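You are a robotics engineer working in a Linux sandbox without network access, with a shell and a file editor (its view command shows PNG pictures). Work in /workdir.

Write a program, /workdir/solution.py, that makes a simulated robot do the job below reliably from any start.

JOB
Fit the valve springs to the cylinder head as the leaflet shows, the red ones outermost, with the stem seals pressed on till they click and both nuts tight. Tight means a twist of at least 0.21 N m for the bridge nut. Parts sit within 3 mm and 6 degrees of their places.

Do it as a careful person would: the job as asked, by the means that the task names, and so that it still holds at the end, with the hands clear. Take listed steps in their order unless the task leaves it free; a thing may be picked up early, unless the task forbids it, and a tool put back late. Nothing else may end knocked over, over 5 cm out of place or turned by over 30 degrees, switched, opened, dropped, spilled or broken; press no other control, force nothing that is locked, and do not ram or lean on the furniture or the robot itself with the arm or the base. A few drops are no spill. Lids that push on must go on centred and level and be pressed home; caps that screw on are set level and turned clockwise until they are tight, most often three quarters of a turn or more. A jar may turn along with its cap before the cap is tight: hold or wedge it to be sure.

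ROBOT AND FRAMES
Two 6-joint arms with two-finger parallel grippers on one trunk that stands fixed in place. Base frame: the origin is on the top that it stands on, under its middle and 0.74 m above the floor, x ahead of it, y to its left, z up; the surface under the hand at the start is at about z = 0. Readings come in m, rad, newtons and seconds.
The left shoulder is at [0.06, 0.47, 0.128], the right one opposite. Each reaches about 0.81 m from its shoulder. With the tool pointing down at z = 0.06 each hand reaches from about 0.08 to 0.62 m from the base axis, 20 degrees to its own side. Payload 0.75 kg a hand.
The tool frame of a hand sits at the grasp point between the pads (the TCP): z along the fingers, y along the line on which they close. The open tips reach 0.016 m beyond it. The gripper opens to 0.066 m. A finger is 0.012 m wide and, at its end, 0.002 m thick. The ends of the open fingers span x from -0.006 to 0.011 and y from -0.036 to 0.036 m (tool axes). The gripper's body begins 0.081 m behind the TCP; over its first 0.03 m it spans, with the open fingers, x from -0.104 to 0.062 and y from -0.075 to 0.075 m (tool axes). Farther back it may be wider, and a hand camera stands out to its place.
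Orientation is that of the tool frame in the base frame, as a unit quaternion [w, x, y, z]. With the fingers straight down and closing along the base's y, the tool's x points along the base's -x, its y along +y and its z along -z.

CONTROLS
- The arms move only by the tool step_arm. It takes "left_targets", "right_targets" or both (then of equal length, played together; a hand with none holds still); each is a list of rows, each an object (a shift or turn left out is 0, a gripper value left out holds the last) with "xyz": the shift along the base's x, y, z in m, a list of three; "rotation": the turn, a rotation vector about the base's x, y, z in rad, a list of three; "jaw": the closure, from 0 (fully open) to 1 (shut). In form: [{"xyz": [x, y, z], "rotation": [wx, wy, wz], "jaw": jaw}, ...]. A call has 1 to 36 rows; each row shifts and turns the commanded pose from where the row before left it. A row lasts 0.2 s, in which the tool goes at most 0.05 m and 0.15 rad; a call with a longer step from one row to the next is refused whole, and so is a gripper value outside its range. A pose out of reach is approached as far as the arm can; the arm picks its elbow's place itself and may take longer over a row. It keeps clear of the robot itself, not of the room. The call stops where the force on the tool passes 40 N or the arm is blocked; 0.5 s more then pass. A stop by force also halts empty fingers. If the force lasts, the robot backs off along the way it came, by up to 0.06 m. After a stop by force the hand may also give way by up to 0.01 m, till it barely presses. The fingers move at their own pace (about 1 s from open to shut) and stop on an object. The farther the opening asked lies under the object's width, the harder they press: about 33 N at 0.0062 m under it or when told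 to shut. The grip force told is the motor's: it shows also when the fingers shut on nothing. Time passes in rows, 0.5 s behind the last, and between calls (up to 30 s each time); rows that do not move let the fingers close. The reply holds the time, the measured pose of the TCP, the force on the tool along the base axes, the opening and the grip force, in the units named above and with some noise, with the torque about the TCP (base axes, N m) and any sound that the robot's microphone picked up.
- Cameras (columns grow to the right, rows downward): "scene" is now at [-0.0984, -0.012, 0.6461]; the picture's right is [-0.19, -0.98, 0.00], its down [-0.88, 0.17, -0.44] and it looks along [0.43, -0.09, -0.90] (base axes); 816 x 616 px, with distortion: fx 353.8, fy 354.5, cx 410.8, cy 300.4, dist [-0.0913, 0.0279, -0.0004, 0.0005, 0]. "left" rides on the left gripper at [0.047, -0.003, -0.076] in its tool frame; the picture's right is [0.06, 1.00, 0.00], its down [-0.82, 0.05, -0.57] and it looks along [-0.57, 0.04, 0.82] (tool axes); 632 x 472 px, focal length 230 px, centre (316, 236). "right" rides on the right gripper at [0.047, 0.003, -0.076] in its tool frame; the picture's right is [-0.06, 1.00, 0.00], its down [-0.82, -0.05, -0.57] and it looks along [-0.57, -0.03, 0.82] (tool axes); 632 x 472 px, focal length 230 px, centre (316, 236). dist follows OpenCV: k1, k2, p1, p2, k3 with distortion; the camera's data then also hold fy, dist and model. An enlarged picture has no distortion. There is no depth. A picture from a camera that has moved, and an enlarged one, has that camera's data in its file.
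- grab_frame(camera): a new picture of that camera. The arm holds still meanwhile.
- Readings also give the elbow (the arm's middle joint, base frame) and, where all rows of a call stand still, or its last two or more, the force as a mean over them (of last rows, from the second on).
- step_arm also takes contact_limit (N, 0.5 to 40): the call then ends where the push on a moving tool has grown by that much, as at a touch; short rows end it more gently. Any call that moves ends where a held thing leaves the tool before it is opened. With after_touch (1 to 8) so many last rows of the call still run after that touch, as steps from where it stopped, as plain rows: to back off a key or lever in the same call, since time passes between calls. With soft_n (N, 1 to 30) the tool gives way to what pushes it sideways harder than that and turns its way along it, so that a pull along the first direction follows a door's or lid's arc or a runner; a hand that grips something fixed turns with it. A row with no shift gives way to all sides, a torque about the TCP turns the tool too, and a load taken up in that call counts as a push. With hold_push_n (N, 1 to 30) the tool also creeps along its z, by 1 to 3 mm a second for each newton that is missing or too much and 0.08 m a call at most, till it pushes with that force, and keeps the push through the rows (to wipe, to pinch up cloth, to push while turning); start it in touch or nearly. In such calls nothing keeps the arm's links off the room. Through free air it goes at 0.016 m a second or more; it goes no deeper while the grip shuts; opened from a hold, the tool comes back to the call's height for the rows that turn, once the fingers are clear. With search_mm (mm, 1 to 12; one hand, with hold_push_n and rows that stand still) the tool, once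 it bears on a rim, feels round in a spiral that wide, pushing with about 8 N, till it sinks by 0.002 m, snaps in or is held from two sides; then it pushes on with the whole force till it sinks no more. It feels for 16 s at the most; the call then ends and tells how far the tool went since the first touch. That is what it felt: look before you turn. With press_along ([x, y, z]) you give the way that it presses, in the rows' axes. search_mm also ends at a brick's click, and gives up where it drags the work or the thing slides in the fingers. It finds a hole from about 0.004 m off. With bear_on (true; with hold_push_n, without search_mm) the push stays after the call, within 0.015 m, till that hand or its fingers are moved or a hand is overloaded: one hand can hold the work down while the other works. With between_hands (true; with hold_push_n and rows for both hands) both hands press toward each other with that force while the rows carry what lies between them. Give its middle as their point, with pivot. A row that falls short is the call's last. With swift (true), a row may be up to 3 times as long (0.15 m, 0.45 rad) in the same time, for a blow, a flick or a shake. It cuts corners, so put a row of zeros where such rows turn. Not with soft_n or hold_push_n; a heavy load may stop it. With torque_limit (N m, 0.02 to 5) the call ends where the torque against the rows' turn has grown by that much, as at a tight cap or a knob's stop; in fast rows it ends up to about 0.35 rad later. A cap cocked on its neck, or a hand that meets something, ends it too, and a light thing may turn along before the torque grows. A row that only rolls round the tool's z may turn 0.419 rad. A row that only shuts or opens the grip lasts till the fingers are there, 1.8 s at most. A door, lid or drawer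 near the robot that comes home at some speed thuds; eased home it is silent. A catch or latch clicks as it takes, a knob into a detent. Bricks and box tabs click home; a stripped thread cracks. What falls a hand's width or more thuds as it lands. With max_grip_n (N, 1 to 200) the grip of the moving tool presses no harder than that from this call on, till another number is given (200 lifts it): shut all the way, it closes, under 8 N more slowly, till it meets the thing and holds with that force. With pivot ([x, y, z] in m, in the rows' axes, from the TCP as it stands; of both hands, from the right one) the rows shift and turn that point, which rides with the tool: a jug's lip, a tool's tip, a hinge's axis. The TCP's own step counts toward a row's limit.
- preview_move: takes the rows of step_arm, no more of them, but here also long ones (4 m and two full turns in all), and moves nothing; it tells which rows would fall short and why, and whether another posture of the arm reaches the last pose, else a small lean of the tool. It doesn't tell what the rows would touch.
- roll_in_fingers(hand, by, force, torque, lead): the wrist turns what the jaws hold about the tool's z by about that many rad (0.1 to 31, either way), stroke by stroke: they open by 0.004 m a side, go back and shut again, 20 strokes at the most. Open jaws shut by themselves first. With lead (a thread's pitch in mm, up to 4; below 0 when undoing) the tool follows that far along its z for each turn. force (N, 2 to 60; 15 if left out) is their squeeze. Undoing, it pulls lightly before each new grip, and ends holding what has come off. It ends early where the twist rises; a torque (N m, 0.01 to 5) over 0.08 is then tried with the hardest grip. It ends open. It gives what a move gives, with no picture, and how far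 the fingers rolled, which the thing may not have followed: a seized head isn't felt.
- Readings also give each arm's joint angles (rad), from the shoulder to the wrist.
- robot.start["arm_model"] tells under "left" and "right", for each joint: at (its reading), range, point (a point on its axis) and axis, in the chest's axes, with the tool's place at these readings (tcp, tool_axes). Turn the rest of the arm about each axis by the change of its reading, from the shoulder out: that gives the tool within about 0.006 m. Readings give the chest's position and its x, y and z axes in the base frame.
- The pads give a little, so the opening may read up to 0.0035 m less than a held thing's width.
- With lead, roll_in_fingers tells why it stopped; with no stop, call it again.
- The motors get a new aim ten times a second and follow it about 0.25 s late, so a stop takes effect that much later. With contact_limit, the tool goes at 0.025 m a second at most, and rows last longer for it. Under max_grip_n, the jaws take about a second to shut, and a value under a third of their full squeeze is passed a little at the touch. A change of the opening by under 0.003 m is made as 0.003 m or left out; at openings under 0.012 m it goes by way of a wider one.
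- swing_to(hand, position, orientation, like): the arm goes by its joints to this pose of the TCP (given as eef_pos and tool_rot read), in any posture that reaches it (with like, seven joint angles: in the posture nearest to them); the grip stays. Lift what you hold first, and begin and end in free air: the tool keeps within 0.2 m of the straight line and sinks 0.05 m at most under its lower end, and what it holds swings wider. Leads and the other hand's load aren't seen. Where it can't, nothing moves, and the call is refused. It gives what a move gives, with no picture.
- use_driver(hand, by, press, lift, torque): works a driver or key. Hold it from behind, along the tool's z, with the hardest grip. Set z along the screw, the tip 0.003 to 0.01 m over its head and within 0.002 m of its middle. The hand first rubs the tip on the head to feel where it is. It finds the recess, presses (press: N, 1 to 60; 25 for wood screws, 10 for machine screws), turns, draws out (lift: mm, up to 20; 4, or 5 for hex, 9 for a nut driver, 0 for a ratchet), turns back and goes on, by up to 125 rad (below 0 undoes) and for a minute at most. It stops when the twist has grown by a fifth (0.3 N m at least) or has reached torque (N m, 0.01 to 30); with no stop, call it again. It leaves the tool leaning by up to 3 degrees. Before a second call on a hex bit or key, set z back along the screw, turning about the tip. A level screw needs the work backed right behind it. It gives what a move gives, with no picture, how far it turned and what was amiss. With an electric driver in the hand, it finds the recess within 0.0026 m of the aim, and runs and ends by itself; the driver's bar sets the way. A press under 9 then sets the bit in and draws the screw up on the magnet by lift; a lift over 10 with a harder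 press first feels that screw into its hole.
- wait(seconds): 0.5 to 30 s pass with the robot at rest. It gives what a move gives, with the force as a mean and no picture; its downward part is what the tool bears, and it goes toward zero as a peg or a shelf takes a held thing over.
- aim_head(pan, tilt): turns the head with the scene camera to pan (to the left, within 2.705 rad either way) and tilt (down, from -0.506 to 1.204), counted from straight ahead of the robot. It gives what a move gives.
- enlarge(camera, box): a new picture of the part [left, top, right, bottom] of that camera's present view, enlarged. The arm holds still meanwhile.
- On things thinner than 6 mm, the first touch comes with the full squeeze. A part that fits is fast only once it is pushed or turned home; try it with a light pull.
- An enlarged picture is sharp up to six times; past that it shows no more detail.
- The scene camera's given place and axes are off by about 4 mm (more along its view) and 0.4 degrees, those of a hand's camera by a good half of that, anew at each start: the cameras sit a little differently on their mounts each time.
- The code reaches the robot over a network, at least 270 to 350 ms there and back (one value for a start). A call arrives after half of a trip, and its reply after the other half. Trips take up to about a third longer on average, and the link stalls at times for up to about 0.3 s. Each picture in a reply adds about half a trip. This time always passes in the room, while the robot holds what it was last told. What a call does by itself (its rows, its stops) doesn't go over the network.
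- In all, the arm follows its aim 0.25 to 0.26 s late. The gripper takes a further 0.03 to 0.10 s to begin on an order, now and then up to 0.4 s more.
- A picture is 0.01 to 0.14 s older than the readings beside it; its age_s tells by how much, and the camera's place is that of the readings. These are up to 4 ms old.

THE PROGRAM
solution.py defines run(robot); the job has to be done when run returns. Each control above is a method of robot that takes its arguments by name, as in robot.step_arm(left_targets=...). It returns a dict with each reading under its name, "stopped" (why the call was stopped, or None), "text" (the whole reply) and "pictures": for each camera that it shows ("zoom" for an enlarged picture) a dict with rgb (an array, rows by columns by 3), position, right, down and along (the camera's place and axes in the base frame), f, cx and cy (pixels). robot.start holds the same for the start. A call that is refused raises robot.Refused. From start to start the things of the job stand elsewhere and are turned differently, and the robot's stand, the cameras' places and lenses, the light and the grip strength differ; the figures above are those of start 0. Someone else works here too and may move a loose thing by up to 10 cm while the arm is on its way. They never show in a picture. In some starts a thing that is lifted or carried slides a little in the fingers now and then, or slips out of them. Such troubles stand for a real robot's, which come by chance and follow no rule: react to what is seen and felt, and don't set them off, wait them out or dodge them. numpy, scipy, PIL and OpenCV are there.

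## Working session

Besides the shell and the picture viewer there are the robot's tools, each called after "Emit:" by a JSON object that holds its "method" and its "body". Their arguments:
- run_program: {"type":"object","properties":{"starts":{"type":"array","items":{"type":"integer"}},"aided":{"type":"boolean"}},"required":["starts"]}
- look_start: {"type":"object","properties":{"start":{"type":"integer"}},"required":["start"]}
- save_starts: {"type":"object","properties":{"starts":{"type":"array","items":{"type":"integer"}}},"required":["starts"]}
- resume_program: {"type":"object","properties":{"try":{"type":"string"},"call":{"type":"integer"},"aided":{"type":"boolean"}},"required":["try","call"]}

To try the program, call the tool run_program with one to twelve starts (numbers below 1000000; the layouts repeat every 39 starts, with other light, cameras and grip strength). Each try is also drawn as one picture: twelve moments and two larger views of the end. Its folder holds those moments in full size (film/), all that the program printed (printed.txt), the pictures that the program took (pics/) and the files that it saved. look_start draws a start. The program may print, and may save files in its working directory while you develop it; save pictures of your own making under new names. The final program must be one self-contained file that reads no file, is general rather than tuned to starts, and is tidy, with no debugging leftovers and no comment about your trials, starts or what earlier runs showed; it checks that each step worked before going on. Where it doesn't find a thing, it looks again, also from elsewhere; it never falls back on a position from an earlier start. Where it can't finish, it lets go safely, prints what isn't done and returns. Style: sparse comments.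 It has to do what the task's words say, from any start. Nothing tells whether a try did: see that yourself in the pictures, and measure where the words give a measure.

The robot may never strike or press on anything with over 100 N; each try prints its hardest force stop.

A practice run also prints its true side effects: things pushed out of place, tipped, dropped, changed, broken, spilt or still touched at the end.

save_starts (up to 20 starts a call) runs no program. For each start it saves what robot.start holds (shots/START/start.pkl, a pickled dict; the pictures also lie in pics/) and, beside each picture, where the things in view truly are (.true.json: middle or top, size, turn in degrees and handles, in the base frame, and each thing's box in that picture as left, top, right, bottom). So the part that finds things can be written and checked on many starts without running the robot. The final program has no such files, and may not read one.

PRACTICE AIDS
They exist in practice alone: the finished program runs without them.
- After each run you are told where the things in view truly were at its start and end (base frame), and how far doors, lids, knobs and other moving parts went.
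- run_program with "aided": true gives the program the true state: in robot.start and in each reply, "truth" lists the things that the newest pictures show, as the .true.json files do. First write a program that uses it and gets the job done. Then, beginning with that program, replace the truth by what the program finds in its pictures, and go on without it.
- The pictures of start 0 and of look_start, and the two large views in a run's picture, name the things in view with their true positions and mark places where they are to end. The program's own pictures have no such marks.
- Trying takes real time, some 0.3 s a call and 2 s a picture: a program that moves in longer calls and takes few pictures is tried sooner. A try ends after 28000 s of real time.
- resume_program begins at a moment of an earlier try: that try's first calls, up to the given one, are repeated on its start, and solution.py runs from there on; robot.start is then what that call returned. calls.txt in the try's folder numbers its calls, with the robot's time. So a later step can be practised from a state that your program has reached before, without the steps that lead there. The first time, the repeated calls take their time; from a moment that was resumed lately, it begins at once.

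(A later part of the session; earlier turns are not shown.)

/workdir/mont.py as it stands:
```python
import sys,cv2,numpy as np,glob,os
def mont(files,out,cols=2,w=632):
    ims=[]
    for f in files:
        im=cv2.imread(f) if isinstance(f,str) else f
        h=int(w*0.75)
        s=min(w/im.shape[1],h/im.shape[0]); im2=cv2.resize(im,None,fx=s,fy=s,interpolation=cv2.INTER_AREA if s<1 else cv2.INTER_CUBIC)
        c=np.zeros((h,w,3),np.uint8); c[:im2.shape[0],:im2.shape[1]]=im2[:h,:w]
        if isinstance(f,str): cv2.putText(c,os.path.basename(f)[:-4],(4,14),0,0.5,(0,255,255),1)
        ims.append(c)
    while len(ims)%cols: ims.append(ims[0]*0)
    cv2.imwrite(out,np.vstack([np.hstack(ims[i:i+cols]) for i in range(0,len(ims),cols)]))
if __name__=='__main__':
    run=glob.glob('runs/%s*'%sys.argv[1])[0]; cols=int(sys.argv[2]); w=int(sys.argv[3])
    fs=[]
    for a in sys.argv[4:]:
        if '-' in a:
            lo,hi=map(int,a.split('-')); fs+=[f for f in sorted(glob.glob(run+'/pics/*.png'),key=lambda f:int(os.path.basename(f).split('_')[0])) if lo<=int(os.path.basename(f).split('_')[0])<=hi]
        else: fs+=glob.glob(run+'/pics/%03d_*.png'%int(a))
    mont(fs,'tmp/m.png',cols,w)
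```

```bash
cd /workdir; cat src/b_vision.py src/c_things.py
```

```text
# ---------------------------------------------------------------- pictures

# hue, its tolerance and the least saturation
TINTS = {"green": (136, 16, 0.42), "red": (2, 14, 0.35), "blue": (208, 14, 0.52),
         "brass": (44, 16, 0.27), "orange": (27, 11, 0.42)}


class Shot:
    """A picture with its lens and its place in the room."""

    def __init__(self, rgb, f, centre, pose):
        self.rgb, self.f, self.centre, self.pose = rgb, f, np.array(centre), pose
        self.clear = np.ones(rgb.shape[:2], np.uint8)

    @classmethod
    def of(cls, picture):
        axes = Rotation.from_matrix(np.c_[picture["right"], picture["down"], picture["along"]])
        return cls(picture["rgb"], picture["f"], (picture["cx"] - 0.5, picture["cy"] - 0.5),
                   frame(axes.as_matrix(), picture["position"]))

    @property
    def eye(self):
        return self.pose[:3, 3]

    def pixels(self, points):
        p = (points - self.eye) @ self.pose[:3, :3]
        return p[..., :2] / np.maximum(p[..., 2:], 5 * MM) * self.f + self.centre

    def ray(self, pixel):
        return unit(self.pose[:3, :3] @ np.r_[(pixel - self.centre) / self.f, 1])

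    def at_height(self, pixel, z):
        ray = self.ray(pixel)
        return self.eye + ray * (z - self.eye[2]) / ray[2]

    def hide(self, points, margin=0):
        """Leaves the part of the picture that these points cover out of all fits."""
        hull = cv2.convexHull(self.pixels(points).round().astype(np.int32))
        cv2.fillConvexPoly(self.clear, hull, 0)
        if margin:
            cv2.polylines(self.clear, [hull], True, 0, 2 * int(margin) + 1)

    def redrawn(self, rot, f, centre, size):
        """What another lens at the same spot would show."""
        def lens(f, c):
            return np.array([[f, 0, c[0]], [0, f, c[1]], [0, 0, 1]])

        warp = lens(f, centre) @ rot.T @ self.pose[:3, :3] @ np.linalg.inv(lens(self.f, self.centre))
        rgb = cv2.GaussianBlur(self.rgb, (0, 0), 0.4 * self.f / f) if self.f > 1.3 * f else self.rgb
        shot = Shot(cv2.warpPerspective(rgb, warp, size, borderMode=cv2.BORDER_REPLICATE),
                    f, centre, frame(rot, self.eye))
        shot.clear = cv2.warpPerspective(self.clear, warp, size, flags=cv2.INTER_NEAREST)
        return shot

    def facing(self, point, pixel_size, half):
        rot = shortest_turn(self.pose[:3, 2], point - self.eye) @ self.pose[:3, :3]
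        half = int(half / pixel_size)
        return self.redrawn(rot, norm(point - self.eye) / pixel_size, (half, half), (2 * half + 1,) * 2)

    @cached_property
    def slopes(self):
        """The colour gradient's square, and its direction as a doubled angle (0 in grain)."""
        smooth = cv2.GaussianBlur(self.rgb.astype(np.float32), (0, 0), 0.8)
        gx, gy = (cv2.Sobel(smooth, -1, a, 1 - a, scale=1 / 8) for a in (1, 0))
        xx, xy, yy = (np.einsum("ijk,ijk->ij", a, b) for a, b in ((gx, gx), (gx, gy), (gy, gy)))
        power = xx + yy
        grain = 4 * np.median(power[::3, ::3]) + 2
        return np.dstack([power, (xx - yy) / (power + grain), 2 * xy / (power + grain)])

    def tint(self, name):
        hue, width, least = TINTS[name]
        smooth = cv2.GaussianBlur(self.rgb.astype(np.float32), (0, 0), 0.8)
        h, s, _ = cv2.split(cv2.cvtColor(smooth + 5, cv2.COLOR_RGB2HSV))
        off = abs((h - hue + 180) % 360 - 180) / width
        return np.clip(3 - 2 * off, 0, 1) * np.clip((s - least) / 0.12 + 0.5, 0, 1) * self.clear

    def blot(self, name, gap):
        """The patches of this colour, with gaps of so many pixels closed."""
        disc = cv2.getStructuringElement(cv2.MORPH_ELLIPSE, (int(gap) | 1,) * 2)
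        mask = cv2.morphologyEx(self.tint(name), cv2.MORPH_CLOSE, disc) > 0.4
        return ndimage.binary_fill_holes(mask).astype(np.float32)

    def sample(self, layer, pixels):
        u, v = (np.ascontiguousarray(np.atleast_2d(pixels[..., k]), np.float32) for k in (0, 1))
        return cv2.remap(layer, u, v, cv2.INTER_LINEAR)


class Wire:
    """Straight edges, given by their ends in mm."""
    tint = None

    def __init__(self, lines, gap):
        points, tangents = [], []
        for a, b in np.array(lines) * MM:
            count = max(1, round(norm(b - a) / gap))
            points += [a + (b - a) * (k + 0.5) / count for k in range(count)]
            tangents += [unit(b - a)] * count
        self.points, self.tangents = np.array(points), np.array(tangents)

    def edges(self, eye):
        return self.points, self.tangents


class Lathe:
    """A body of revolution about z, given by its outline (radius, height) in mm."""

    def __init__(self, outline, tint=None, gap=1.5 * MM, foot=0):
        self.outline, self.tint, self.gap = (np.array(outline) + (0, foot)) * MM, tint, gap
        self.radius, self.top = self.outline.max(0)
        self.bottom = self.outline[:, 1].min()
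        self.size = np.hypot(self.radius, self.top)
        self.hull = np.vstack([circle(24) * r + UP * z for r, z in self.outline])
        matter = np.zeros(self.cells(self.outline).max(0)[::-1] + 3, np.uint8)
        self.matter = cv2.erode(cv2.fillPoly(matter, [self.cells(self.outline)], 1), np.ones((3, 3)))
        self.views = {}

    def cells(self, outline):
        return ((outline - (0, self.bottom)) * 1e4 + (0, 1)).round().astype(np.int32)

    def holds(self, points):
        col, row = np.moveaxis(self.cells(np.stack([norm(points[..., :2]), points[..., 2]], -1)), -1, 0)
        return self.matter[row.clip(0, len(self.matter) - 1), col.clip(0, self.matter.shape[1] - 1)] > 0

    def shown(self, points, tangents, eye):
        points, tangents = np.vstack(points), np.vstack(tangents)
        rays = points[:, None] + unit(eye - points)[:, None] * (np.linspace(0.09, 1, 36) ** 2 * 0.04)[:, None]
        free = ~self.holds(rays).any(1)
        return points[free], tangents[free]

    def seen_from(self, eye):
        points, tangents = [], []
        for (r, z), (r2, z2) in zip(self.outline, np.roll(self.outline, -1, 0)):
            if r > 0:
                ring = circle(int(2 * np.pi * r / self.gap))
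                points.append(ring * r + UP * z)
                tangents.append(np.cross(UP, ring))
            if r == r2 and z2 > z + self.gap and eye[0] > r > 0:
                heights = np.arange(z + self.gap / 2, z2, self.gap)[:, None]
                for side in (-1, 1):
                    points.append(turn(UP * side * np.arccos(r / eye[0])) @ EX * r + UP * heights)
                    tangents.append(UP + 0 * heights)
        return self.shown(points, tangents, eye)

    def edges(self, eye):
        key = round(angle(eye, UP) / (2 * DEG)), round(np.log(norm(eye)) * 4)
        if key not in self.views:
            self.views[key] = self.seen_from(turn(EY * key[0] * 2 * DEG) @ UP * np.exp(key[1] / 4))
        rot = turn(UP * np.arctan2(eye[1], eye[0]))
        return tuple(a @ rot.T for a in self.views[key])


class Coil(Lathe):
    """A spring: two end rings and the wire between them."""
    RING = [(10.5, 16.9), (12.3, 16.9), (13, 17.6), (13, 19.3), (12.3, 20), (10.5, 20), (9.8, 19.3), (9.8, 17.6)]
    mean, wire, pitch = 11.4 * MM, 1.55 * MM, 7.45 * MM

    def __init__(self, tint):
        super().__init__(self.RING, tint, 2 * MM)

    def holds(self, points):
        x, y, z = np.moveaxis(points, -1, 0)
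        beside = (z - self.pitch * (np.arctan2(y, x) / (2 * np.pi) - 0.5)) % self.pitch - self.pitch / 2
        in_wire = (np.hypot(np.hypot(x, y) - self.mean, beside) < 0.9 * self.wire) & (abs(z) < self.top - self.wire)
        return in_wire | super().holds(np.stack([x, y, abs(z)], -1))

    def edges(self, eye):
        ring = circle(32)
        points = [ring * r + UP * z * end for r, z in self.outline[2:7] for end in (-1, 1)]
        tangents = [np.cross(UP, ring)] * len(points)
        z = np.linspace(-1, 1, 150) * (self.top - 3 * self.wire)
        cos, sin = np.cos(z / self.pitch * 2 * np.pi), np.sin(z / self.pitch * 2 * np.pi)
        core = np.c_[self.mean * cos, self.mean * sin, z]
        along = unit(np.c_[-self.mean * sin, self.mean * cos, 0 * z + self.pitch / (2 * np.pi)])
        aside = unit(np.cross(along, eye - core)) * self.wire
        return self.shown(points + [core + aside, core - aside], tangents + [along, along], eye)


class Outline:
    """The outer contour of a shape."""

    def __init__(self, shape):
        self.shape = shape

    def edges(self, eye):
        points, tangents = self.shape.edges(eye)
        local = (points - eye) @ shortest_turn(UP, eye)
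        outer, _ = rim(local[:, :2] / local[:, 2:])
        return points[outer], tangents[outer]


class Block:
    """A box with upright holes; its half sizes and its holes (y, radius) in mm."""

    def __init__(self, half, holes=(), tint=None, gap=4 * MM):
        self.half, self.tint, self.gap = np.array(half) * MM, tint, gap
        corners = np.array(list(itertools.product((-1, 1), repeat=3)))
        self.hull, self.size = corners * self.half, norm(self.half)
        self.sides = [(a + b, Wire([(a * half, b * half)], gap))
                      for a, b in itertools.combinations(corners, 2) if (a != b).sum() == 1]
        self.holes = [(y * MM, r * MM) for y, r in holes]

    def edges(self, eye):
        found = [wire.edges(eye) for side, wire in self.sides if (side * eye > 2 * self.half).any()]
        for y, r in self.holes:
            ring = circle(int(12 * r / self.gap))
            found.append((ring * r + (0, y, np.sign(eye[2]) * self.half[2]), np.cross(UP, ring)))
        return tuple(np.vstack(column) for column in zip(*found))


class Group:
    """Several shapes, each at its offset."""
    tint = None

    def __init__(self, pieces):
        self.pieces = pieces

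    def edges(self, eye):
        found = [(shape.edges(eye - at), at) for shape, at in self.pieces]
        return np.vstack([e[0] + at for e, at in found]), np.vstack([e[1] for e, _ in found])


def drawn(shot, shape, pose):
    """The shape's edge points in the room, their pixels and their normals in the picture."""
    points, tangents = shape.edges(carry(inv(pose), shot.eye))
    points = carry(pose, points)
    pixels = shot.pixels(points)
    along = unit(shot.pixels(points + 1e-5 * tangents @ pose[:3, :3].T) - pixels)
    return points, pixels, along[:, ::-1] * (-1, 1)


def doubled(normals):
    return np.c_[normals[:, 0] ** 2 - normals[:, 1] ** 2, 2 * normals[:, 0] * normals[:, 1]]


def rim(pixels):
    """Which points lie on the outline, and the way out from each of them."""
    ways = circle(32)[:, :2]
    reach = pixels @ ways.T
    reach -= reach.max(0)
    outer = reach.max(1) > -0.01 * np.ptp(pixels, axis=0).max()
    return outer, ways[reach.argmax(1)[outer]]


def trace(shot, pixels, normals, reach):
    """For each edge point, how far off the picture's edge lies and how plain that is."""
    pace = max(0.5, reach / 10)
    steps = np.arange(-reach - pace, reach + 1.1 * pace, pace)
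    grid = pixels[:, None] + steps[:, None] * normals[:, None]
    slopes = shot.sample(shot.slopes, grid)
    plain = np.einsum("nsk,nk->ns", slopes[..., 1:], doubled(normals))
    power = np.sqrt(slopes[..., 0] * (1 + plain).clip(0))
    before, middle, after = power[:, :-2], power[:, 1:-1], power[:, 2:]
    merit = ((middle >= before) & (middle > after) & (plain[:, 1:-1] > 0.25)) * plain[:, 1:-1] \
        * np.sqrt(middle) * np.exp(-1.5 * (steps[1:-1] / reach) ** 2)
    best = np.arange(len(pixels)), merit.argmax(1)
    bend = np.minimum(before[best] + after[best] - 2 * middle[best], -1e-6)
    offset = steps[1:-1][best[1]] + pace * (0.5 * (before[best] - after[best]) / bend).clip(-1, 1)
    in_view = shot.sample(shot.clear, grid).all(1)
    return offset, plain[:, 1:-1][best] * (merit[best] > 0) * in_view, in_view


def fit(shot, shape, pose, reaches, prior=spread(0.03, 0.6), expected=None):
    """Draws the shape's edges onto those of the picture; gives the pose and its information."""
    expected = pose if expected is None else expected
    for reach in reaches:
        points, pixels, normals = drawn(shot, shape, pose)
        offset, plain, _ = trace(shot, pixels, normals, reach)
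        local = (points - shot.eye) @ shot.pose[:3, :3]
        by_shift = np.c_[normals, -(normals * local[:, :2]).sum(1) / local[:, 2]] * shot.f / local[:, 2:]
        by_shift = by_shift @ shot.pose[:3, :3].T
        slope = np.c_[by_shift, np.cross(points - pose[:3, 3], by_shift)]
        scale, step, pull = max(0.45, reach / 4), np.zeros(6), prior @ twist(expected, pose)
        for ease in (3, 2, 1, 1, 1):
            weight = plain / (1 + ((offset - slope @ step) / (scale * ease)) ** 2)
            weight *= min(1, 30 / (weight.sum() + 1e-9)) / scale ** 2
            information = slope.T @ (slope * weight[:, None])
            step = np.linalg.solve(information + prior, slope.T @ (weight * offset) + pull)
        pose = twisted(pose, step)
    return pose, information


def agreement(shot, shape, pose, reach=1.5):
    """The share of the shape's edges in view that the picture shows, and how many are in view."""
    _, pixels, normals = drawn(shot, shape, pose)
    offset, plain, in_view = trace(shot, pixels, normals, reach)
    return (plain * np.exp(-(offset / reach) ** 2)).sum() / max(in_view.sum(), 20), in_view.sum()


def sweep(shot, shape, poses, span, blur=1.0, level=False):
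    """Slides each pose across the picture by up to span pixels; gives (score, pose), best first."""
    ways = cv2.GaussianBlur(shot.slopes[..., 1:] * shot.clear[..., None], (0, 0), blur)
    layers = [ways[..., 0], ways[..., 1]]
    if shape.tint:
        layers.append(cv2.GaussianBlur(shot.blot(shape.tint, 7), (0, 0), blur))
    padded = np.pad(layers, ((0, 0), (2 * span + 1,) * 2, (2 * span + 1,) * 2))
    windows = np.lib.stride_tricks.sliding_window_view(padded, (2 * span + 1,) * 2, (1, 2))
    grid = np.arange(-span, span + 1) / max(span, 1)
    far = 0.05 * (grid[:, None] ** 2 + grid ** 2)

    def summed(layer, pixels, weights):
        u, v = (pixels.round().astype(int) + span + 1).clip(0, np.array(windows.shape[2:0:-1]) - 1).T
        return np.tensordot(weights.astype(np.float32), windows[layer, v, u], 1) / len(weights)

    found = []
    for pose in poses:
        _, pixels, normals = drawn(shot, shape, pose)
        score = sum(summed(k, pixels, doubled(normals)[:, k]) for k in (0, 1)) - far
        if shape.tint:
            outer, out = rim(pixels)
            score += summed(2, np.r_[pixels[outer] - 2 * out, pixels[outer] + 2 * out], np.repeat((1, -1), len(out)))
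        v, u = np.unravel_index(score.argmax(), score.shape)
        here = shot.pixels(pose[:3, 3])
        there = here + (u - span, v - span)
        if level:
            pose = frame(pose[:3, :3], shot.at_height(there, pose[2, 3]))
        else:
            swing = frame(shortest_turn(shot.ray(here), shot.ray(there)))
            pose = shifted(swing @ shifted(pose, -shot.eye), shot.eye)
        found.append((score[v, u], pose))
    return sorted(found, key=lambda item: -item[0])


def explained(shot, shape, pose, hull):
    """The share of the picture's edges within the part's outline that the shape accounts for."""
    _, pixels, normals = drawn(shot, shape, pose)
    stroke = normals[:, ::-1] * (-1, 1) * 0.6 * shape.gap * shot.f / norm(pose[:3, 3] - shot.eye)
    lines = np.ones(shot.clear.shape, np.uint8)
    cv2.polylines(lines, np.stack([pixels - stroke, pixels + stroke], 1).round().astype(np.int32), False, 0)
    outside = copy.copy(shot)
    outside.clear = np.ones_like(shot.clear)
    outside.hide(carry(pose, hull), 3)
    weight = shot.slopes[..., 0] ** 0.5 * norm(shot.slopes[..., 1:]) ** 2 * shot.clear * (1 - outside.clear)
    near = np.exp(-(cv2.distanceTransform(lines, cv2.DIST_L2, 3) / 2.5) ** 2)
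    return (weight * near).sum() / (weight.sum() + 1e-6)


# ---------------------------------------------------------------- the things of the job (mm)

DECK, BOARD_TOP = 72 * MM, 14 * MM
STEMS, STUDS = (75, 25, -25, -75), (113, -113)
POST = Lathe([(0, 0), (9.2, 0), (9.2, 1.5), (5.2, 1.5), (5.2, 13.3), (4.8, 13.7), (2.5, 13.7),
              (2.5, 41.2), (2, 41.7), (0, 41.7)], gap=2 * MM)
STUD = Lathe([(0, 0), (3.9, 0), (3.9, 67.8), (3, 68.7), (0, 68.7)], gap=2 * MM)
LABELS = [[(-36 + 6 * a, y + 9.9 * b, 0.1) for a, b in ((1, 1), (1, -1), (-1, -1), (-1, 1))] for y in STEMS]
LABEL_LINES = [(corners[k - 1], corners[k]) for corners in LABELS for k in range(4)]
DECK_LINES = [((x, -108, 4), (x, 108, 4)) for x in (-59.7, -53.5, 53.5, 59.7)] \
    + [((-46, y, 0), (46, y, 0)) for y in (-125.1, 125.1)]
HEAD = Group([(POST, EY * y * MM) for y in STEMS] + [(STUD, EY * y * MM) for y in STUDS]
             + [(Wire(LABEL_LINES, 2 * MM), 0 * EY), (Wire(DECK_LINES, 4 * MM), 0 * EY)])
HEAD_ROUGH = Wire(LABEL_LINES + DECK_LINES, 7 * MM)
```

```bash
cd /workdir; cat dv.py lg.py kin.py truth.py py; cat tmp/parts.py
```

```text
# development helpers around the sources
import sys,glob,time; sys.path.insert(0,'/workdir')
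from lg import *
for _f in sorted(glob.glob('/workdir/src/[a-y]_*.py')): exec(compile(open(_f).read(),_f,'exec'))
np.set_printoptions(precision=3,suppress=True,linewidth=170)
def qm(q): return Rotation.from_quat([q[1],q[2],q[3],q[0]]).as_matrix()
def toolpose(r,h): return frame(qm(r[h+'_tool_rot']),r[h+'_eef_pos'])
def show(shot,items,k=1,crop=None,gamma=1,im=None,dot=10):
    im=cv2.resize((255*(shot.rgb[...,::-1]/255.)**gamma).astype('u1'),None,fx=k,fy=k,interpolation=cv2.INTER_CUBIC); al=[]
    for j,(shape,pose) in enumerate(items):
        _,px,_=drawn(shot,shape,pose); ok=shot.sample(shot.clear,px)[0]>0; al.append(px)
        for u,o in zip((px+0.5)*k-0.5,ok):
            if abs(u).max()<5000: cv2.circle(im,tuple((u*16).round().astype(int).tolist()),dot,[(255,0,255),(0,255,255),(255,255,0)][j%3] if o else (128,128,128),-1,cv2.LINE_AA,4)
    if crop:
        px=np.vstack(al)*k; c=(px.max(0)+px.min(0))/2; h=max(np.ptp(px,axis=0)/[4/3,1])/2*crop
        im=cv2.getRectSubPix(im,(int(h*8/3),int(2*h)),tuple(map(float,c)))
    return im
def bundle(make,g,free,obs,reaches,sig=None,prior=spread(0.02,0.3)):
    """obs: list of [shots-with-args, pose]; make(g,arg)->shape.  Parameters by numeric slopes at the matched points."""
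    g0=dict(g); P0=[o[1] for o in obs]
    for reach in reaches:
        nf=len(free); N=nf+6*len(obs); H=np.zeros((N,N)); b=np.zeros(N); med=[]; cache={}
        def mk(k,arg):
            if (k,arg) not in cache: cache[k,arg]=make(g if k is None else {**g,k:g[k]+0.02},arg)
            return cache[k,arg]
        for i,(shots,pose) in enumerate(obs):
            for shot,arg in shots:
                pts,px,n=drawn(shot,mk(None,arg),pose); off,pl,_=trace(shot,px,n,reach); J=np.zeros((len(px),N))
                for j,k in enumerate(free):
                    p2,_,_=drawn(shot,mk(k,arg),pose); d=p2[np.argmin(norm(pts[:,None]-p2[None]),1)]-pts if len(p2)!=len(pts) else p2-pts
                    d[norm(d)>0.08*MM]=0; J[:,j]=((shot.pixels(pts+d)-px)*n).sum(1)/0.02
                for j in range(6):
                    J[:,nf+6*i+j]=((shot.pixels(carry(twisted(pose,np.eye(6)[j]*1e-5)@inv(pose),pts))-px)*n).sum(1)/1e-5
                s=max(0.4,reach/4); w=pl/(1+(off/s)**2)/s**2; H+=J.T@(J*w[:,None]); b+=J.T@(w*off); med+=list(abs(off[pl>0]))
            sl=slice(nf+6*i,nf+6*i+6); H[sl,sl]+=prior; b[sl]+=prior@twist(P0[i],pose)
        for j,k in enumerate(free):
            s=(sig or {}).get(k,1.0); H[j,j]+=1/s**2; b[j]+=(g0[k]-g[k])/s**2
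        x=np.linalg.solve(H,b); g={**g,**{k:g[k]+x[j] for j,k in enumerate(free)}}
        for i,o in enumerate(obs): o[1]=twisted(o[1],x[nf+6*i:nf+6*i+6])
    print('med %.2f'%np.median(med),{k:round(float(g[k]),2) for k in free})
    return g
import pickle,glob,sys,cv2
from mont import mont
_c={}
def log(r):
    if r not in _c: _c[r]=pickle.load(open(glob.glob(f'/workdir/runs/{r}*/log.pkl')[0],'rb'))
    return _c[r]
def pic(r,i): return list(log(r)[i][2]['pictures'].values())[0]
def bgr(r,i): return pic(r,i)['rgb'][...,::-1].copy()
import json,numpy as np
def load(f):
    p=json.load(open(f[:-4]+'.json')); p={k:(np.array(v) if isinstance(v,list) else v) for k,v in p.items()}; p['rgb']=cv2.imread(f)[...,::-1].copy(); return p
def pics(run,pat='*'): return sorted(glob.glob(f'/workdir/runs/{run}/pics/{pat}.png'),key=lambda f:int(f.split('/')[-1].split('_')[0]))
exec(open('/workdir/src/a_geom.py').read())
UPPER,BEND,FORE,WRIST=0.30585,0.19596,0.300,0.1997
def Rz(a): c,s=np.cos(a),np.sin(a); return np.array([[c,-s,0],[s,c,0],[0,0,1]])
def Ry(a): c,s=np.cos(a),np.sin(a); return np.array([[c,0,s],[0,1,0],[-s,0,c]])
def sh(h): return np.array([0.06,0.47 if h=='left' else -0.47,0.128])
def fk(h,q):
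    A=Rz(q[0]); e=sh(h)+A@Ry(q[1]+BEND)@UP*UPPER; B=A@Ry(q[1]+q[2]); w=e+B[:,2]*FORE
    R=B@Rz(q[3])@Ry(q[4])@Rz(q[5]); return frame(R,w+R[:,2]*WRIST)
def ik(h,T):
    w=T[:3,3]-T[:3,2]*WRIST-sh(h); r=np.hypot(w[0],w[1]); d=np.linalg.norm(w)
    q1=np.arctan2(w[1],w[0]); el=np.arccos(np.clip((d*d-UPPER**2-FORE**2)/(2*UPPER*FORE),-1,1))
    a=np.arctan2(r,w[2])-np.arctan2(FORE*np.sin(el),UPPER+FORE*np.cos(el))
    M=(Rz(q1)@Ry(a+el)).T@T[:3,:3]
    return np.array([q1,a-BEND,el+BEND,np.arctan2(M[1,2],M[0,2]),np.arccos(M[2,2]),np.arctan2(M[2,1],-M[2,0])])
def jac(h,q):
    T=fk(h,q); return np.array([twist(fk(h,q+1e-6*e),T)/1e-6 for e in np.eye(6)]).T
def qm(q): return Rotation.from_quat([q[1],q[2],q[3],q[0]]).as_matrix()
def read(r,h):
    s=-1 if h=='left' else 1
    return frame(qm(r[h+'_tool_rot']),r[h+'_eef_pos']), np.array(r[h+'_joint angles'])[[0,1,3,4,5,6]]*[s,1,1,s,1,s]
import json,pickle
def things(s):
    T={}
    for c in ['scene','left','right']:
        for t in json.load(open(f'/workdir/shots/{s%39}/pics/000_{c}.true.json'))['things']:
            T[(t['name'],tuple(t['centre']))]=t
    return list(T.values())
#!/bin/bash
cd /workdir; OMP_NUM_THREADS=1 OPENBLAS_NUM_THREADS=1 PYTHONPATH=/workdir:$PYTHONPATH exec python3 "$@"
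from dv import *
def AX(n):
    k=np.arange(n)+.5; z=1-2*k/n; a=k*2.399963; return np.r_[[UP,-UP],np.c_[np.sqrt(1-z*z)*np.cos(a),np.sqrt(1-z*z)*np.sin(a),z]]
def C(o,h): return np.array(o,float)-(0,h/2)
M=dict(
 seal=(lambda g,a=None:Lathe(C([(g['b'],0),(7.5-g['c0'],0),(7.5,g['c0']),(7.5,g['s']),(g['nr'],g['nz']),(7.45,g['r0']),(7.45,g['r1']),(7.45,13-g['c1']),(7.45-g['c2'],13),(g['h1'],13),(g['h0'],13-g['hc']),(g['h0'],8.5),(g['b'],8.5)],13),'green',1.03*MM),
   dict(b=5.9,c0=0.3,s=8.2,nr=6.8,nz=8.8,r0=10,r1=11.3,c1=0.8,c2=0.8,h1=4,h0=3.1,hc=0.8)),
 retainer=(lambda g,a=None:Lathe(C([(g['b1'],0),(g['sr']-g['c0'],0),(g['sr'],g['c0']),(g['sr'],g['f']),(13.4-g['c1'],g['f']),(13.4,g['f']+g['c1']),(13.4,10-g['c1']),(13.4-g['c1'],10),(g['h1'],10),(g['h0'],10-g['hc']),(g['h0'],g['bc'])],10),None,1.51*MM),
   dict(b1=5,sr=8.4,c0=0.8,f=5,c1=0.6,h1=5.4,h0=4,hc=1.4,bc=1)),
 nut=(lambda g,a=None:Lathe(C([(g['b1'],0),(g['sr']-g['c0'],0),(g['sr'],g['c0']),(g['sr'],g['f']),(15-g['c1'],g['f']),(15,g['f']+g['c1']),(15,15-g['c1']),(15-g['c1'],15),(g['h1'],15),(g['h0'],15-g['hc']),(g['h0'],g['hc'])],15),'brass',1.51*MM),
   dict(b1=5,sr=9,c0=0.7,f=5,c1=0.8,h1=5,h0=4.3,hc=0.7)),
 spring=(lambda g,a=None:Lathe(C([(g['i']+g['ci'],0),(13-g['c'],0),(13,g['c']),(13,40-g['c']),(13-g['c'],40),(g['i']+g['ci'],40),(g['i'],40-g['ci']),(g['i'],g['ci'])],40),a or 'blue',1.51*MM),
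   dict(i=9.8,ci=0.7,c=0.7)))
def merit(v,shape,p,hull): return agreement(v,shape,p)[0]+explained(v,shape,p,hull)
def recog(shot,shape,mid,span,depths=(0,),fine=None):
    px=shape.size/24; view=shot.facing(mid,px,span+shape.size*1.3); ray=unit(mid-shot.eye)
    r=sweep(view,shape,[axis_frame(a,mid+ray*d) for a in AX(180) if not fine or a@ray<0.1 for d in depths],int(span/px)); out=[]; tried=[]; v=None
    for sc,p in r:
        if any(angle(p[:3,2],q[:3,2])<25*DEG and angle(p[:3,3]-shot.eye,q[:3,3]-shot.eye)<0.03 for q in tried): continue
        tried.append(p); p,_=fit(view,shape,p,(3,2,1.5),spread(0.01,0.25))
        v=shot.facing(p[:3,3],shape.radius/60,shape.size*1.3)
        if fine:
            p=max((fit(view,fine,p@frame(turn(UP*a*45*DEG)),(2,1.5),spread(0.005,0.2))[0] for a in range(8)),key=lambda p:agreement(view,fine,p)[0])
        S=fine or shape
        p,_=fit(v,S,p,(6,4,3,2,1.5),spread(0.01,0.25)); out.append(((agreement(v,S,p)[0],explained(v,S,p,shape.hull)),sc,p,v))
        if len(tried)>=(3 if fine else 8): break
    return sorted(out,key=lambda o:-sum(o[0]))
def zoomcentre(s,z): return s.at_height(np.array([315.5,235.5]),z)
S4=lambda i:Shot.of(load(glob.glob('runs/004_start0/pics/%03d_*.png'%i)[0]))
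D=dict(seal=[(S4(37),.0075),(S4(38),.0075),(S4(46),.021),(S4(47),.007)],
 retainer=[(S4(26),.008),(S4(27),.005),(S4(30),.019)]+[(Shot.of(pic('010_start31',i)),.005) for i in (8,13,18)]+[(Shot.of(pic('010_start33',i)),.012) for i in (8,13,18)],
 nut=[(S4(29),.008)]+[(Shot.of(pic('010_start10',i)),.012) for i in (52,57,62,70,75,80)]+[(Shot.of(pic('010_start2',i)),.014) for i in (60,65,70)],
 spring=[(Shot.of(pic('010_start10',i)),.013) for i in (8,13,18)]+[(Shot.of(pic('010_start2',i)),.013) for i in (16,21,26)]+[(S4(39),.034)])
ims=[]
M['seal']=(lambda g,a=None:Lathe(C([(g['b1'],0),(7.5,g['c0']),(7.5,g['s']),(g['nr'],g['nz']),(g['tr'],g['tz']),(g['rr'],g['r0']),(g['rr'],g['r1']),(g['tr'],13-g['c1']),(g['tr']-g['c1'],13),(g['h1'],13),(g['h0'],13-g['hc']),(g['h0'],g['nz']+1),(g['b'],g['nz']),(g['b'],0.4)],13),'green',1.03*MM),
 dict(b=5.7,b1=6.1,c0=0.2,s=8.1,nr=6.4,nz=8.5,tr=7.3,tz=9.3,rr=7.45,r0=10.1,r1=11.3,c1=1,h1=4.1,h0=3.1,hc=1))
for k,(make,g) in M.items():
    if k not in sys.argv[1:]: continue
    obs=[]; S=make(g); fine=None
    if k=='spring':
        make=lambda g,a=None:Coil('blue',g['m']*MM,g['w']*MM,g['p']*MM); g=dict(m=11.4,w=1.55,p=float(sys.argv[-1])); fine=make(g)
    for s,z in D[k]:
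        t=time.time(); r=recog(s,S,zoomcentre(s,z),0.02,(-0.012,-0.006,0,0.006),fine); print(k,round(time.time()-t,1),[(round(float(a[0]),2),round(float(a[1]),2),round(float(sc),2),round(angle(p[:3,2],UP)/DEG)) for a,sc,p,v in r[:4]]); obs.append([[(r[0][3],None)],r[0][2]])
    g=bundle(make,g,list(g),obs,(4,3,2,2,1.5,1.5),sig={k:0.5 for k in g})
    ims+=[show(o[0][0][0],[(make(g),o[1])],4,1.15,dot=22) for o in obs]
mont(ims,'tmp/m.png',4,480)
```

```bash
cd /workdir; cat tmp/mos.py tmp/head.py tmp/fing.py tmp/jo.py; cat src/dev0.py; cat solution.py; cat mont.py
```

```text
from dv import *
def mosaic(tiles, pixel_size=0.7*MM):
    eye=tiles[0].eye; f=eye[2]/pixel_size; size=int(1.36/pixel_size),int(0.68/pixel_size)
    centre=((0.68-eye[1])/pixel_size,(0.66-eye[0])/pixel_size); rot=np.c_[-EY,-EX,-UP]
    total=0; weight=1e-3
    for tile in tiles:
        view=tile.redrawn(rot,f,centre,size); share=np.minimum(cv2.distanceTransform(view.clear,cv2.DIST_L2,3),60)[...,None]
        total=total+view.rgb*share; weight=weight+share
    shot=Shot((total/weight).astype(np.uint8),f,centre,view.pose); shot.clear=cv2.erode((weight[...,0]>0.5).astype(np.uint8),np.ones((9,9)))
    return shot
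def coarse(m,k): return m.redrawn(m.pose[:3,:3],m.f/k,m.centre/k,(int(m.rgb.shape[1]/k),int(m.rgb.shape[0]/k)))
LEVEL=np.diag(1/np.array([.03,.03,1e-4,1e-4,1e-4,.2])**2)
def lay(m,shape,mid,yaws,span,fine=None):
    c=coarse(m,3.5); r=sweep(c,shape,[frame(turn(UP*a*DEG),mid) for a in yaws],int(span/0.00245),0.8,True)
    p=fit(c,shape,r[0][1],(3,2,1.5),LEVEL)[0]; p=fit(m,fine or shape,p,(4,3,2),LEVEL)[0]
    return r[0][0],p,agreement(m,fine or shape,p,2)[0]
yaw=lambda p:np.degrees(np.arctan2(p[1,0],p[0,0]))
if __name__=='__main__':
  out=[]
  for s in range(12):
    t=time.time(); m=mosaic([Shot.of(load(f)) for f in pics(f'011_start{s}','*zoom')])
    sc,H,a=lay(m,HEAD_ROUGH,(0.28,0,DECK),range(-30,31,3),0.16,HEAD); H6,_=fit(m,HEAD,H,(3,2,1.5),spread(0.006,0.008))
    o='%d head %.2f %.2f %s %.1f | %s'%(s,sc,a,H[:2,3],yaw(H),twist(H6,H)*np.r_[1e3,1e3,1e3,57,57,57]); B=[]
    for half,y in (((60,105,7),0.29),((80,135,7),-0.32)):
        sc,p,a=lay(m,Block(half,gap=7*MM),(0.3,y,0.007),range(-36,37,2),0.14); o+=' | %.2f %.2f %s %.1f'%(sc,a,p[:2,3],yaw(p)); B.append(p)
    print(o,round(time.time()-t,1))
    if s in (2,3):
        for p in B:
            x,y=np.meshgrid(0.1-np.arange(500)*0.0004,0.15-np.arange(750)*0.0004,indexing='ij'); im=m.sample(m.rgb,m.pixels(carry(p,np.stack([x,y,0*x+0.007],-1))))[...,::-1].copy(); im[::50]=im[::50]//2; im[:,25::50]=im[:,25::50]//2; out.append(im)
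  cv2.imwrite('tmp/m.png',np.vstack([np.hstack(out[:2]),np.hstack(out[2:])]))
from dv import *
L=log('005')
def fingerpts(w):
    out=[]
    for s in (-1,1):
        for sec in ([(8.5,0,15.8),(-1.5,0,15.8),(8.5,1.6,15.8),(-1.5,1.6,15.8),(17,4.6,-28),(17,22,-28),(-26,7,-52),(-26,25,-52)],[(17,4.6,-28),(17,24,-28),(28,6,-40),(28,27,-40),(28,8,-70),(28,27,-70),(-26,7,-52),(-26,7,-70)]):
            out.append((np.array(sec)+(0,w/2,0))*(1,s,1)*MM)
    return out
def make(g,arg=None):
    post=Lathe([(0,0),(g['sr'],0),(g['sr'],g['sh']-g['sc']),(g['sr']-g['sc'],g['sh']),(g['gr'],g['sh']),(g['gr'],g['gh']-g['gc']),(g['gr']-g['gc'],g['gh']),(g['tr'],g['gh']),(g['tr'],g['th']-g['tc']),(g['tr']-g['tc'],g['th']),(0,g['th'])],gap=2.05*MM)
    stud=Lathe([(0,0),(g['ur'],0),(g['ur'],g['uh']-g['uc']),(g['ur']-g['uc'],g['uh']),(0,g['uh'])],gap=2.05*MM)
    ls=[]
    for y in (-75,-25,25,75):
        c=[(g['lx']+a*g['lh'],y+b*g['lw'],g['lz']) for a,b in ((1,1),(1,-1),(-1,-1),(-1,1))]; ls+=[(c[i-1],c[i]) for i in range(4)]
    rl=[]
    for s in (-1,1):
        rl+=[((s*g['ro'],-108,g['rh']),(s*g['ro'],108,g['rh'])),((s*g['ri'],-108,g['rh']),(s*g['ri'],108,g['rh'])),((-46,s*g['dy'],0),(46,s*g['dy'],0))]
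    return Group([(post,EY*y*MM) for y in (-75,-25,25,75)]+[(stud,EY*s*g['uy']*MM) for s in (-1,1)]+[(Wire(ls,2*MM),EY*0),(Wire(rl,4*MM),EY*0)])
g=dict(sr=9.15,sh=1.6,sc=0.0,gr=5.3,gh=13.7,gc=0.5,tr=2.6,th=42,tc=0.5,ur=3.9,uh=69,uc=1,uy=113,lx=-36,lh=6,lw=9.9,lz=0.1,ro=59.65,ri=53.55,rh=4.1,dy=125.1)
import cal
obs=[];keep=[]
Hd=frame(pos=(0.275,0,0.072))
for i,l in enumerate(L):
    if not l[2]['pictures'] or i<104 or i==140: continue
    p=pic('005',i); s=Shot.of(p); h=l[1]['camera']
    if h!='scene':
        T=toolpose(l[5],h)
        for P in fingerpts(66): s.hide(carry(T,P),s.f*0.04)
    v=s.redrawn(s.pose[:3,:3],s.f/2,s.centre/2,(s.rgb.shape[1]//2,s.rgb.shape[0]//2)) if s.f>300 else s
    ray=unit(Hd[:3,3]-s.eye); t=time.time()
    hyp=[twisted(Hd,np.r_[ray*d*MM,ray*a*DEG]) for a in range(-6,7,2) for d in (-6,0,6)]
    r=sweep(v,make(g),hyp,int(v.f*0.13) if h!='scene' else 20); pose=r[0][1]
    pose,_=fit(s,make(g),pose,(6,4,3,2),spread(0.01,0.06)); a=agreement(s,make(g),pose)
    print(i,h,round(r[0][0],2),np.round(a,2),twist(pose,Hd)*np.r_[1e3,1e3,1e3,57.3,57.3,57.3],round(time.time()-t,2))
    obs.append([[(s,None)],pose]); keep.append(i)
pickle.dump((g,keep,[o[1] for o in obs]),open('tmp/head0.pkl','wb'))
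mont([show(obs[k][0][0][0],[(make(g),obs[k][1])],2,dot=16) for k in (1,7,17,19)],'tmp/m.png',2,900)
print('----')

g=bundle(make,g,[k for k in g if k not in ('lz','sc')],obs,(3,2,2,1.5,1.5,1.5))
pickle.dump(g,open('tmp/head1.pkl','wb'))
mont([show(obs[k][0][0][0],[(make(g),obs[k][1])],3,dot=14)[a:a+700,b:b+933] for k,a,b in ((1,0,500),(7,100,500),(17,500,200),(17,200,700))],'tmp/m.png',2,933)

import kin
from scipy.optimize import least_squares
more=[]
for i in range(3,100,4):
    s=Shot.of(pic('005',i)); T=toolpose(L[i][5],'right')
    for P in fingerpts(66): s.hide(carry(T,P),s.f*0.04)
    v=s.redrawn(s.pose[:3,:3],s.f/2,s.centre/2,(316,236)); pose=sweep(v,make(g),[obs[1][1]],20)[0][1]
    more.append([[(s,None)],fit(s,make(g),pose,(6,4,3,2,1.5),spread(0.01,0.06))[0]])
pickle.dump([(i,L[i][1]['camera'],L[i][5],o[0][0][0].pose,o[1],fit(o[0][0][0],make(g),o[1],(1.5,))[1]) for i,o in zip(keep+list(range(3,100,4)),obs+more)],open('tmp/headposes.pkl','wb'))
from dv import *
obs=[];names=[]
for r in ('010_start10','010_start31','010_start33','010_start2'):
  for h in ('right','left'):
    shots=[]
    for i,l in enumerate(log(r)):
        if isinstance(l[3],tuple) and l[3][0]=='jaw' and l[3][1]==h and l[2]['pictures'] and l[3][2]<1:
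            s=Shot.of(list(l[2]['pictures'].values())[0]); s.pose=inv(toolpose(l[5],h))@s.pose
            if shots: s.pose=shots[0][0].pose
            shots.append((s,l[5][h+'_grip_width']*500))
    obs.append([shots,np.eye(4)]); names.append((r,h))
def make(g,w):
    Ls=[]
    for s in (-1,1):
        y=w+g['y0']; A=(g['xa'],s*y,g['zt']); B=(g['xb'],s*y,g['zt']); C=(g['xc'],s*(y+g['yc']),-24); D=(g['xa'],s*(y+g['yd']),g['zt']); E=(g['xe'],s*(y+g['ye']),-14); F=(g['xe'],s*(y+g['yf']),-14)
        Ls+=[(A,B),(B,C),(D,E),(A,F)]
    return Wire(Ls,1.2*MM) if 0 else type('W',(),dict(tint=None,edges=lambda self,e:(np.vstack([np.array(a)+(np.array(b)-np.array(a))*np.linspace(.08,.92,14)[:,None] for a,b in Ls])*MM,np.repeat([unit(np.array(b)-np.array(a)) for a,b in Ls],14,0))))()

g=dict(y0=0.1,xa=11.2,xb=1.2,zt=15.5,xc=-11,yc=4,yd=1.5,xe=13,ye=15,yf=3)
# coarse search of the free ends on one hand
from scipy.optimize import differential_evolution
for k in ('xc','ye','xe','ye','xc'):
    c=[(sum(agreement(s,make({**g,k:v},w),np.eye(4),3)[0] for s,w in obs[2][0]),v) for v in g[k]+np.arange(-9,9,0.5)]; g[k]=max(c)[1]; print(k,max(c))
for o in obs:
    s,w=o[0][4 if len(o[0])>4 else 2]; o[1]=sweep(s,make(g,w),[frame(pos=s.pose[:3,2]*d*MM) for d in (-4,-2,0,2,4)],int(s.f/20))[0][1]; o[1]=frame(pos=o[1][:3,3])
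    s,w=o[0][0]; o[1]=fit(s,make(g,w),o[1],(5,3),spread(0.003,0.004))[0]
P=[o[1] for o in obs]
g=bundle(make,g,list(g),obs,(5,4,3,2,2,1.5,1.5),sig={k:5 for k in g},prior=spread(0.001,0.004))
for n,o in zip(names,obs): print(n,twist(o[1],np.eye(4))*np.r_[1e3,1e3,1e3,57.3,57.3,57.3],agreement(o[0][0][0],make(g,o[0][0][1]),o[1]))
print(np.mean([o[1][:3,3] for o in obs],0)*1000)
mont([show(s,[(make(g,w),obs[i][1])],gamma=0.5) for i in (2,0) for s,w in (obs[i][0][1],obs[i][0][5])],'tmp/m.png',2,632)
from dv import *
import kin
from scipy.optimize import least_squares
D=pickle.load(open('tmp/headposes.pkl','rb')); Hd=frame(pos=(0.275,0,0.072)); K=np.r_[1e3,1e3,1e3,57.3,57.3,57.3]
for h in ('right','left'):
    d=[x for x in D if x[1]==h]
    def pred(x,r,cam):
        T,q=kin.read(r,h); q=kin.ik(h,T); M=inv(T)@cam
        return twisted(kin.fk(h,q+x[:6])@twisted(M,x[6:12]),np.zeros(6))
    def res(x):
        out=[]
        for i,_,r,cam,pose,info in d:
            seen=pred(x,r,cam)@inv(cam)@pose; e=twist(seen,Hd)
            out.append(np.linalg.cholesky(np.linalg.inv(np.linalg.inv(info)+np.linalg.inv(spread(0.0003,0.002)))).T@e*(0.3 if i<100 else 1))
        return np.r_[np.concatenate(out),x[:6]/0.04,x[6:9]/0.0025,x[9:12]/0.004]
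    x=least_squares(res,np.zeros(12),loss='soft_l1').x; print(h,np.degrees(x[:6]),x[6:]*K)
    for i,_,r,cam,pose,info in d:
        if i>100 and i%2!=(1 if h=='right' else 1): continue
        T,q=kin.read(r,h); seen=pred(x,r,cam)@inv(cam)@pose; P=T[:3,3]; e=twist(seen,Hd); e[:3]=carry(seen@inv(Hd),P)-P
        print(i,(e*K).round(2),(np.sqrt(np.diag(np.linalg.inv(info)))*K).round(2))
import numpy as np, pickle, cv2, time, os
from scipy.spatial.transform import Rotation as Rot
DOWN=np.array([[-1.,0,0],[0,1,0],[0,0,-1]])
def rv(v): return Rot.from_rotvec(v).as_matrix()
def qm(q): return Rot.from_quat([q[1],q[2],q[3],q[0]]).as_matrix()
class Dev:
    def __init__(s,robot):
        s.r=robot; s.last=robot.start; s.log=[]; s.tag=''
    def call(s,name,**kw):
        t=time.time()
        r=getattr(s.r,name)(**kw)
        if 'left_eef_pos' in r: s.last=r
        q={k:v for k,v in r.items() if k!='pictures'}
        q['pictures']={c:{a:b for a,b in p.items()} for c,p in r.get('pictures',{}).items()}
        s.log.append((name,kw,q,s.tag,time.time()-t,{k:v for k,v in s.last.items() if k!='pictures'}))
        return r
    def save(s): pickle.dump(s.log,open('log.pkl','wb'))
    def pose(s,h): return np.array(s.last[h+'_eef_pos']), qm(s.last[h+'_tool_rot'])
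    def step(s,h,d,w=(0,0,0),n=1,**kw):
        row={'xyz':(np.array(d)/n).tolist(),'rotation':(np.array(w)/n).tolist()}
        return s.call('step_arm',**{h+'_targets':[row]*n},**kw)
    def go(s,h,p,R=DOWN,jaw=None,n_fix=1,step=0.04,**kw):
        for k in range(1+n_fix):
            p0,R0=s.pose(h)
            d=np.array(p)-p0; w=Rot.from_matrix(R@R0.T).as_rotvec()
            n=int(max(1,np.ceil(np.linalg.norm(d)/step),np.ceil(np.linalg.norm(w)/0.13)))
            row={'xyz':(d/n).tolist(),'rotation':(w/n).tolist()}
            if jaw is not None: row['jaw']=jaw
            s.call('step_arm',**{h+'_targets':[row]*n},**kw)
            p1,R1=s.pose(h)
            print('go',h,k,np.round((p1-p)*1000,1),np.round(np.degrees(Rot.from_matrix(R1@R.T).as_rotvec()),1),s.last['stopped'],s.last[h+'_wrist_force'],s.last['clock'], s.last['text'].split('clock')[0])
    def pic(s,cam,box=None):
        r=s.call('grab_frame',camera=cam) if box is None else s.call('enlarge',camera=cam,box=[float(b) for b in box])
        p=list(r['pictures'].values())[0]
        return p
    def zoom_at(s,cam,p,P,k=4):
        q=np.array(P)-p['position']; z=q@p['along']
        u=p['cx']+p['f']*(q@p['right'])/z; v=p['cy']+p['f']*(q@p['down'])/z
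        H,W=p['rgb'].shape[:2]; w=W/k/2; h=H/k/2
        u=np.clip(u,w,W-w); v=np.clip(v,h,H-h)
        return s.pic(cam,[u-w,v-h,u+w,v+h])
import numpy as np, pickle, cv2, time, os
from scipy.spatial.transform import Rotation as Rot
DOWN=np.array([[-1.,0,0],[0,1,0],[0,0,-1]])
def rv(v): return Rot.from_rotvec(v).as_matrix()
def qm(q): return Rot.from_quat([q[1],q[2],q[3],q[0]]).as_matrix()
class Dev:
    def __init__(s,robot):
        s.r=robot; s.last=robot.start; s.log=[]; s.tag=''
    def call(s,name,**kw):
        t=time.time()
        r=getattr(s.r,name)(**kw)
        if 'left_eef_pos' in r: s.last=r
        q={k:v for k,v in r.items() if k!='pictures'}
        q['pictures']={c:{a:b for a,b in p.items()} for c,p in r.get('pictures',{}).items()}
        s.log.append((name,kw,q,s.tag,time.time()-t,{k:v for k,v in s.last.items() if k!='pictures'}))
        return r
    def save(s): pickle.dump(s.log,open('log.pkl','wb'))
    def pose(s,h): return np.array(s.last[h+'_eef_pos']), qm(s.last[h+'_tool_rot'])
    def step(s,h,d,w=(0,0,0),n=1,**kw):
        row={'xyz':(np.array(d)/n).tolist(),'rotation':(np.array(w)/n).tolist()}
        return s.call('step_arm',**{h+'_targets':[row]*n},**kw)
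    def go(s,h,p,R=DOWN,jaw=None,n_fix=1,step=0.04,**kw):
        for k in range(1+n_fix):
            p0,R0=s.pose(h)
            d=np.array(p)-p0; w=Rot.from_matrix(R@R0.T).as_rotvec()
            n=int(max(1,np.ceil(np.linalg.norm(d)/step),np.ceil(np.linalg.norm(w)/0.13)))
            row={'xyz':(d/n).tolist(),'rotation':(w/n).tolist()}
            if jaw is not None: row['jaw']=jaw
            s.call('step_arm',**{h+'_targets':[row]*n},**kw)
            p1,R1=s.pose(h)
            print('go',h,k,np.round((p1-p)*1000,1),np.round(np.degrees(Rot.from_matrix(R1@R.T).as_rotvec()),1),s.last['stopped'],s.last[h+'_wrist_force'],s.last['clock'], s.last['text'].split('clock')[0])
    def pic(s,cam,box=None):
        r=s.call('grab_frame',camera=cam) if box is None else s.call('enlarge',camera=cam,box=[float(b) for b in box])
        p=list(r['pictures'].values())[0]
        return p
    def zoom_at(s,cam,p,P,k=4):
        q=np.array(P)-p['position']; z=q@p['along']
        u=p['cx']+p['f']*(q@p['right'])/z; v=p['cy']+p['f']*(q@p['down'])/z
        H,W=p['rgb'].shape[:2]; w=W/k/2; h=H/k/2
        u=np.clip(u,w,W-w); v=np.clip(v,h,H-h)
        return s.pic(cam,[u-w,v-h,u+w,v+h])
def run(robot):
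    d=Dev(robot)
    rows={}
    for h,s in (('left',1),('right',-1)):
        p,_=d.pose(h); up=max(0,0.28-p[2])
        rows[h+'_targets']=[{'xyz':[0,0,up/3]}]*3+[{'xyz':((np.array([0.25,0.48*s,0.30])-p-[0,0,up])/14).tolist()}]*14
    d.call('step_arm',**rows)
    d.call('aim_head',pan=0.0,tilt=0.95)
    d.pic('scene')
    for v in (205,350):
        for u in (60,235,410,580):
            d.pic('scene',[u,v,u+200,v+151])
import sys,cv2,numpy as np,glob,os
def mont(files,out,cols=2,w=632):
    ims=[]
    for f in files:
        im=cv2.imread(f) if isinstance(f,str) else f
        h=int(w*0.75)
        s=min(w/im.shape[1],h/im.shape[0]); im2=cv2.resize(im,None,fx=s,fy=s,interpolation=cv2.INTER_AREA if s<1 else cv2.INTER_CUBIC)
        c=np.zeros((h,w,3),np.uint8); c[:im2.shape[0],:im2.shape[1]]=im2[:h,:w]
        if isinstance(f,str): cv2.putText(c,os.path.basename(f)[:-4],(4,14),0,0.5,(0,255,255),1)
        ims.append(c)
    while len(ims)%cols: ims.append(ims[0]*0)
    cv2.imwrite(out,np.vstack([np.hstack(ims[i:i+cols]) for i in range(0,len(ims),cols)]))
if __name__=='__main__':
    run=glob.glob('runs/%s*'%sys.argv[1])[0]; cols=int(sys.argv[2]); w=int(sys.argv[3])
    fs=[]
    for a in sys.argv[4:]:
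        if '-' in a:
            lo,hi=map(int,a.split('-')); fs+=[f for f in sorted(glob.glob(run+'/pics/*.png'),key=lambda f:int(os.path.basename(f).split('_')[0])) if lo<=int(os.path.basename(f).split('_')[0])<=hi]
        else: fs+=glob.glob(run+'/pics/%03d_*.png'%int(a))
    mont(fs,'tmp/m.png',cols,w)
```

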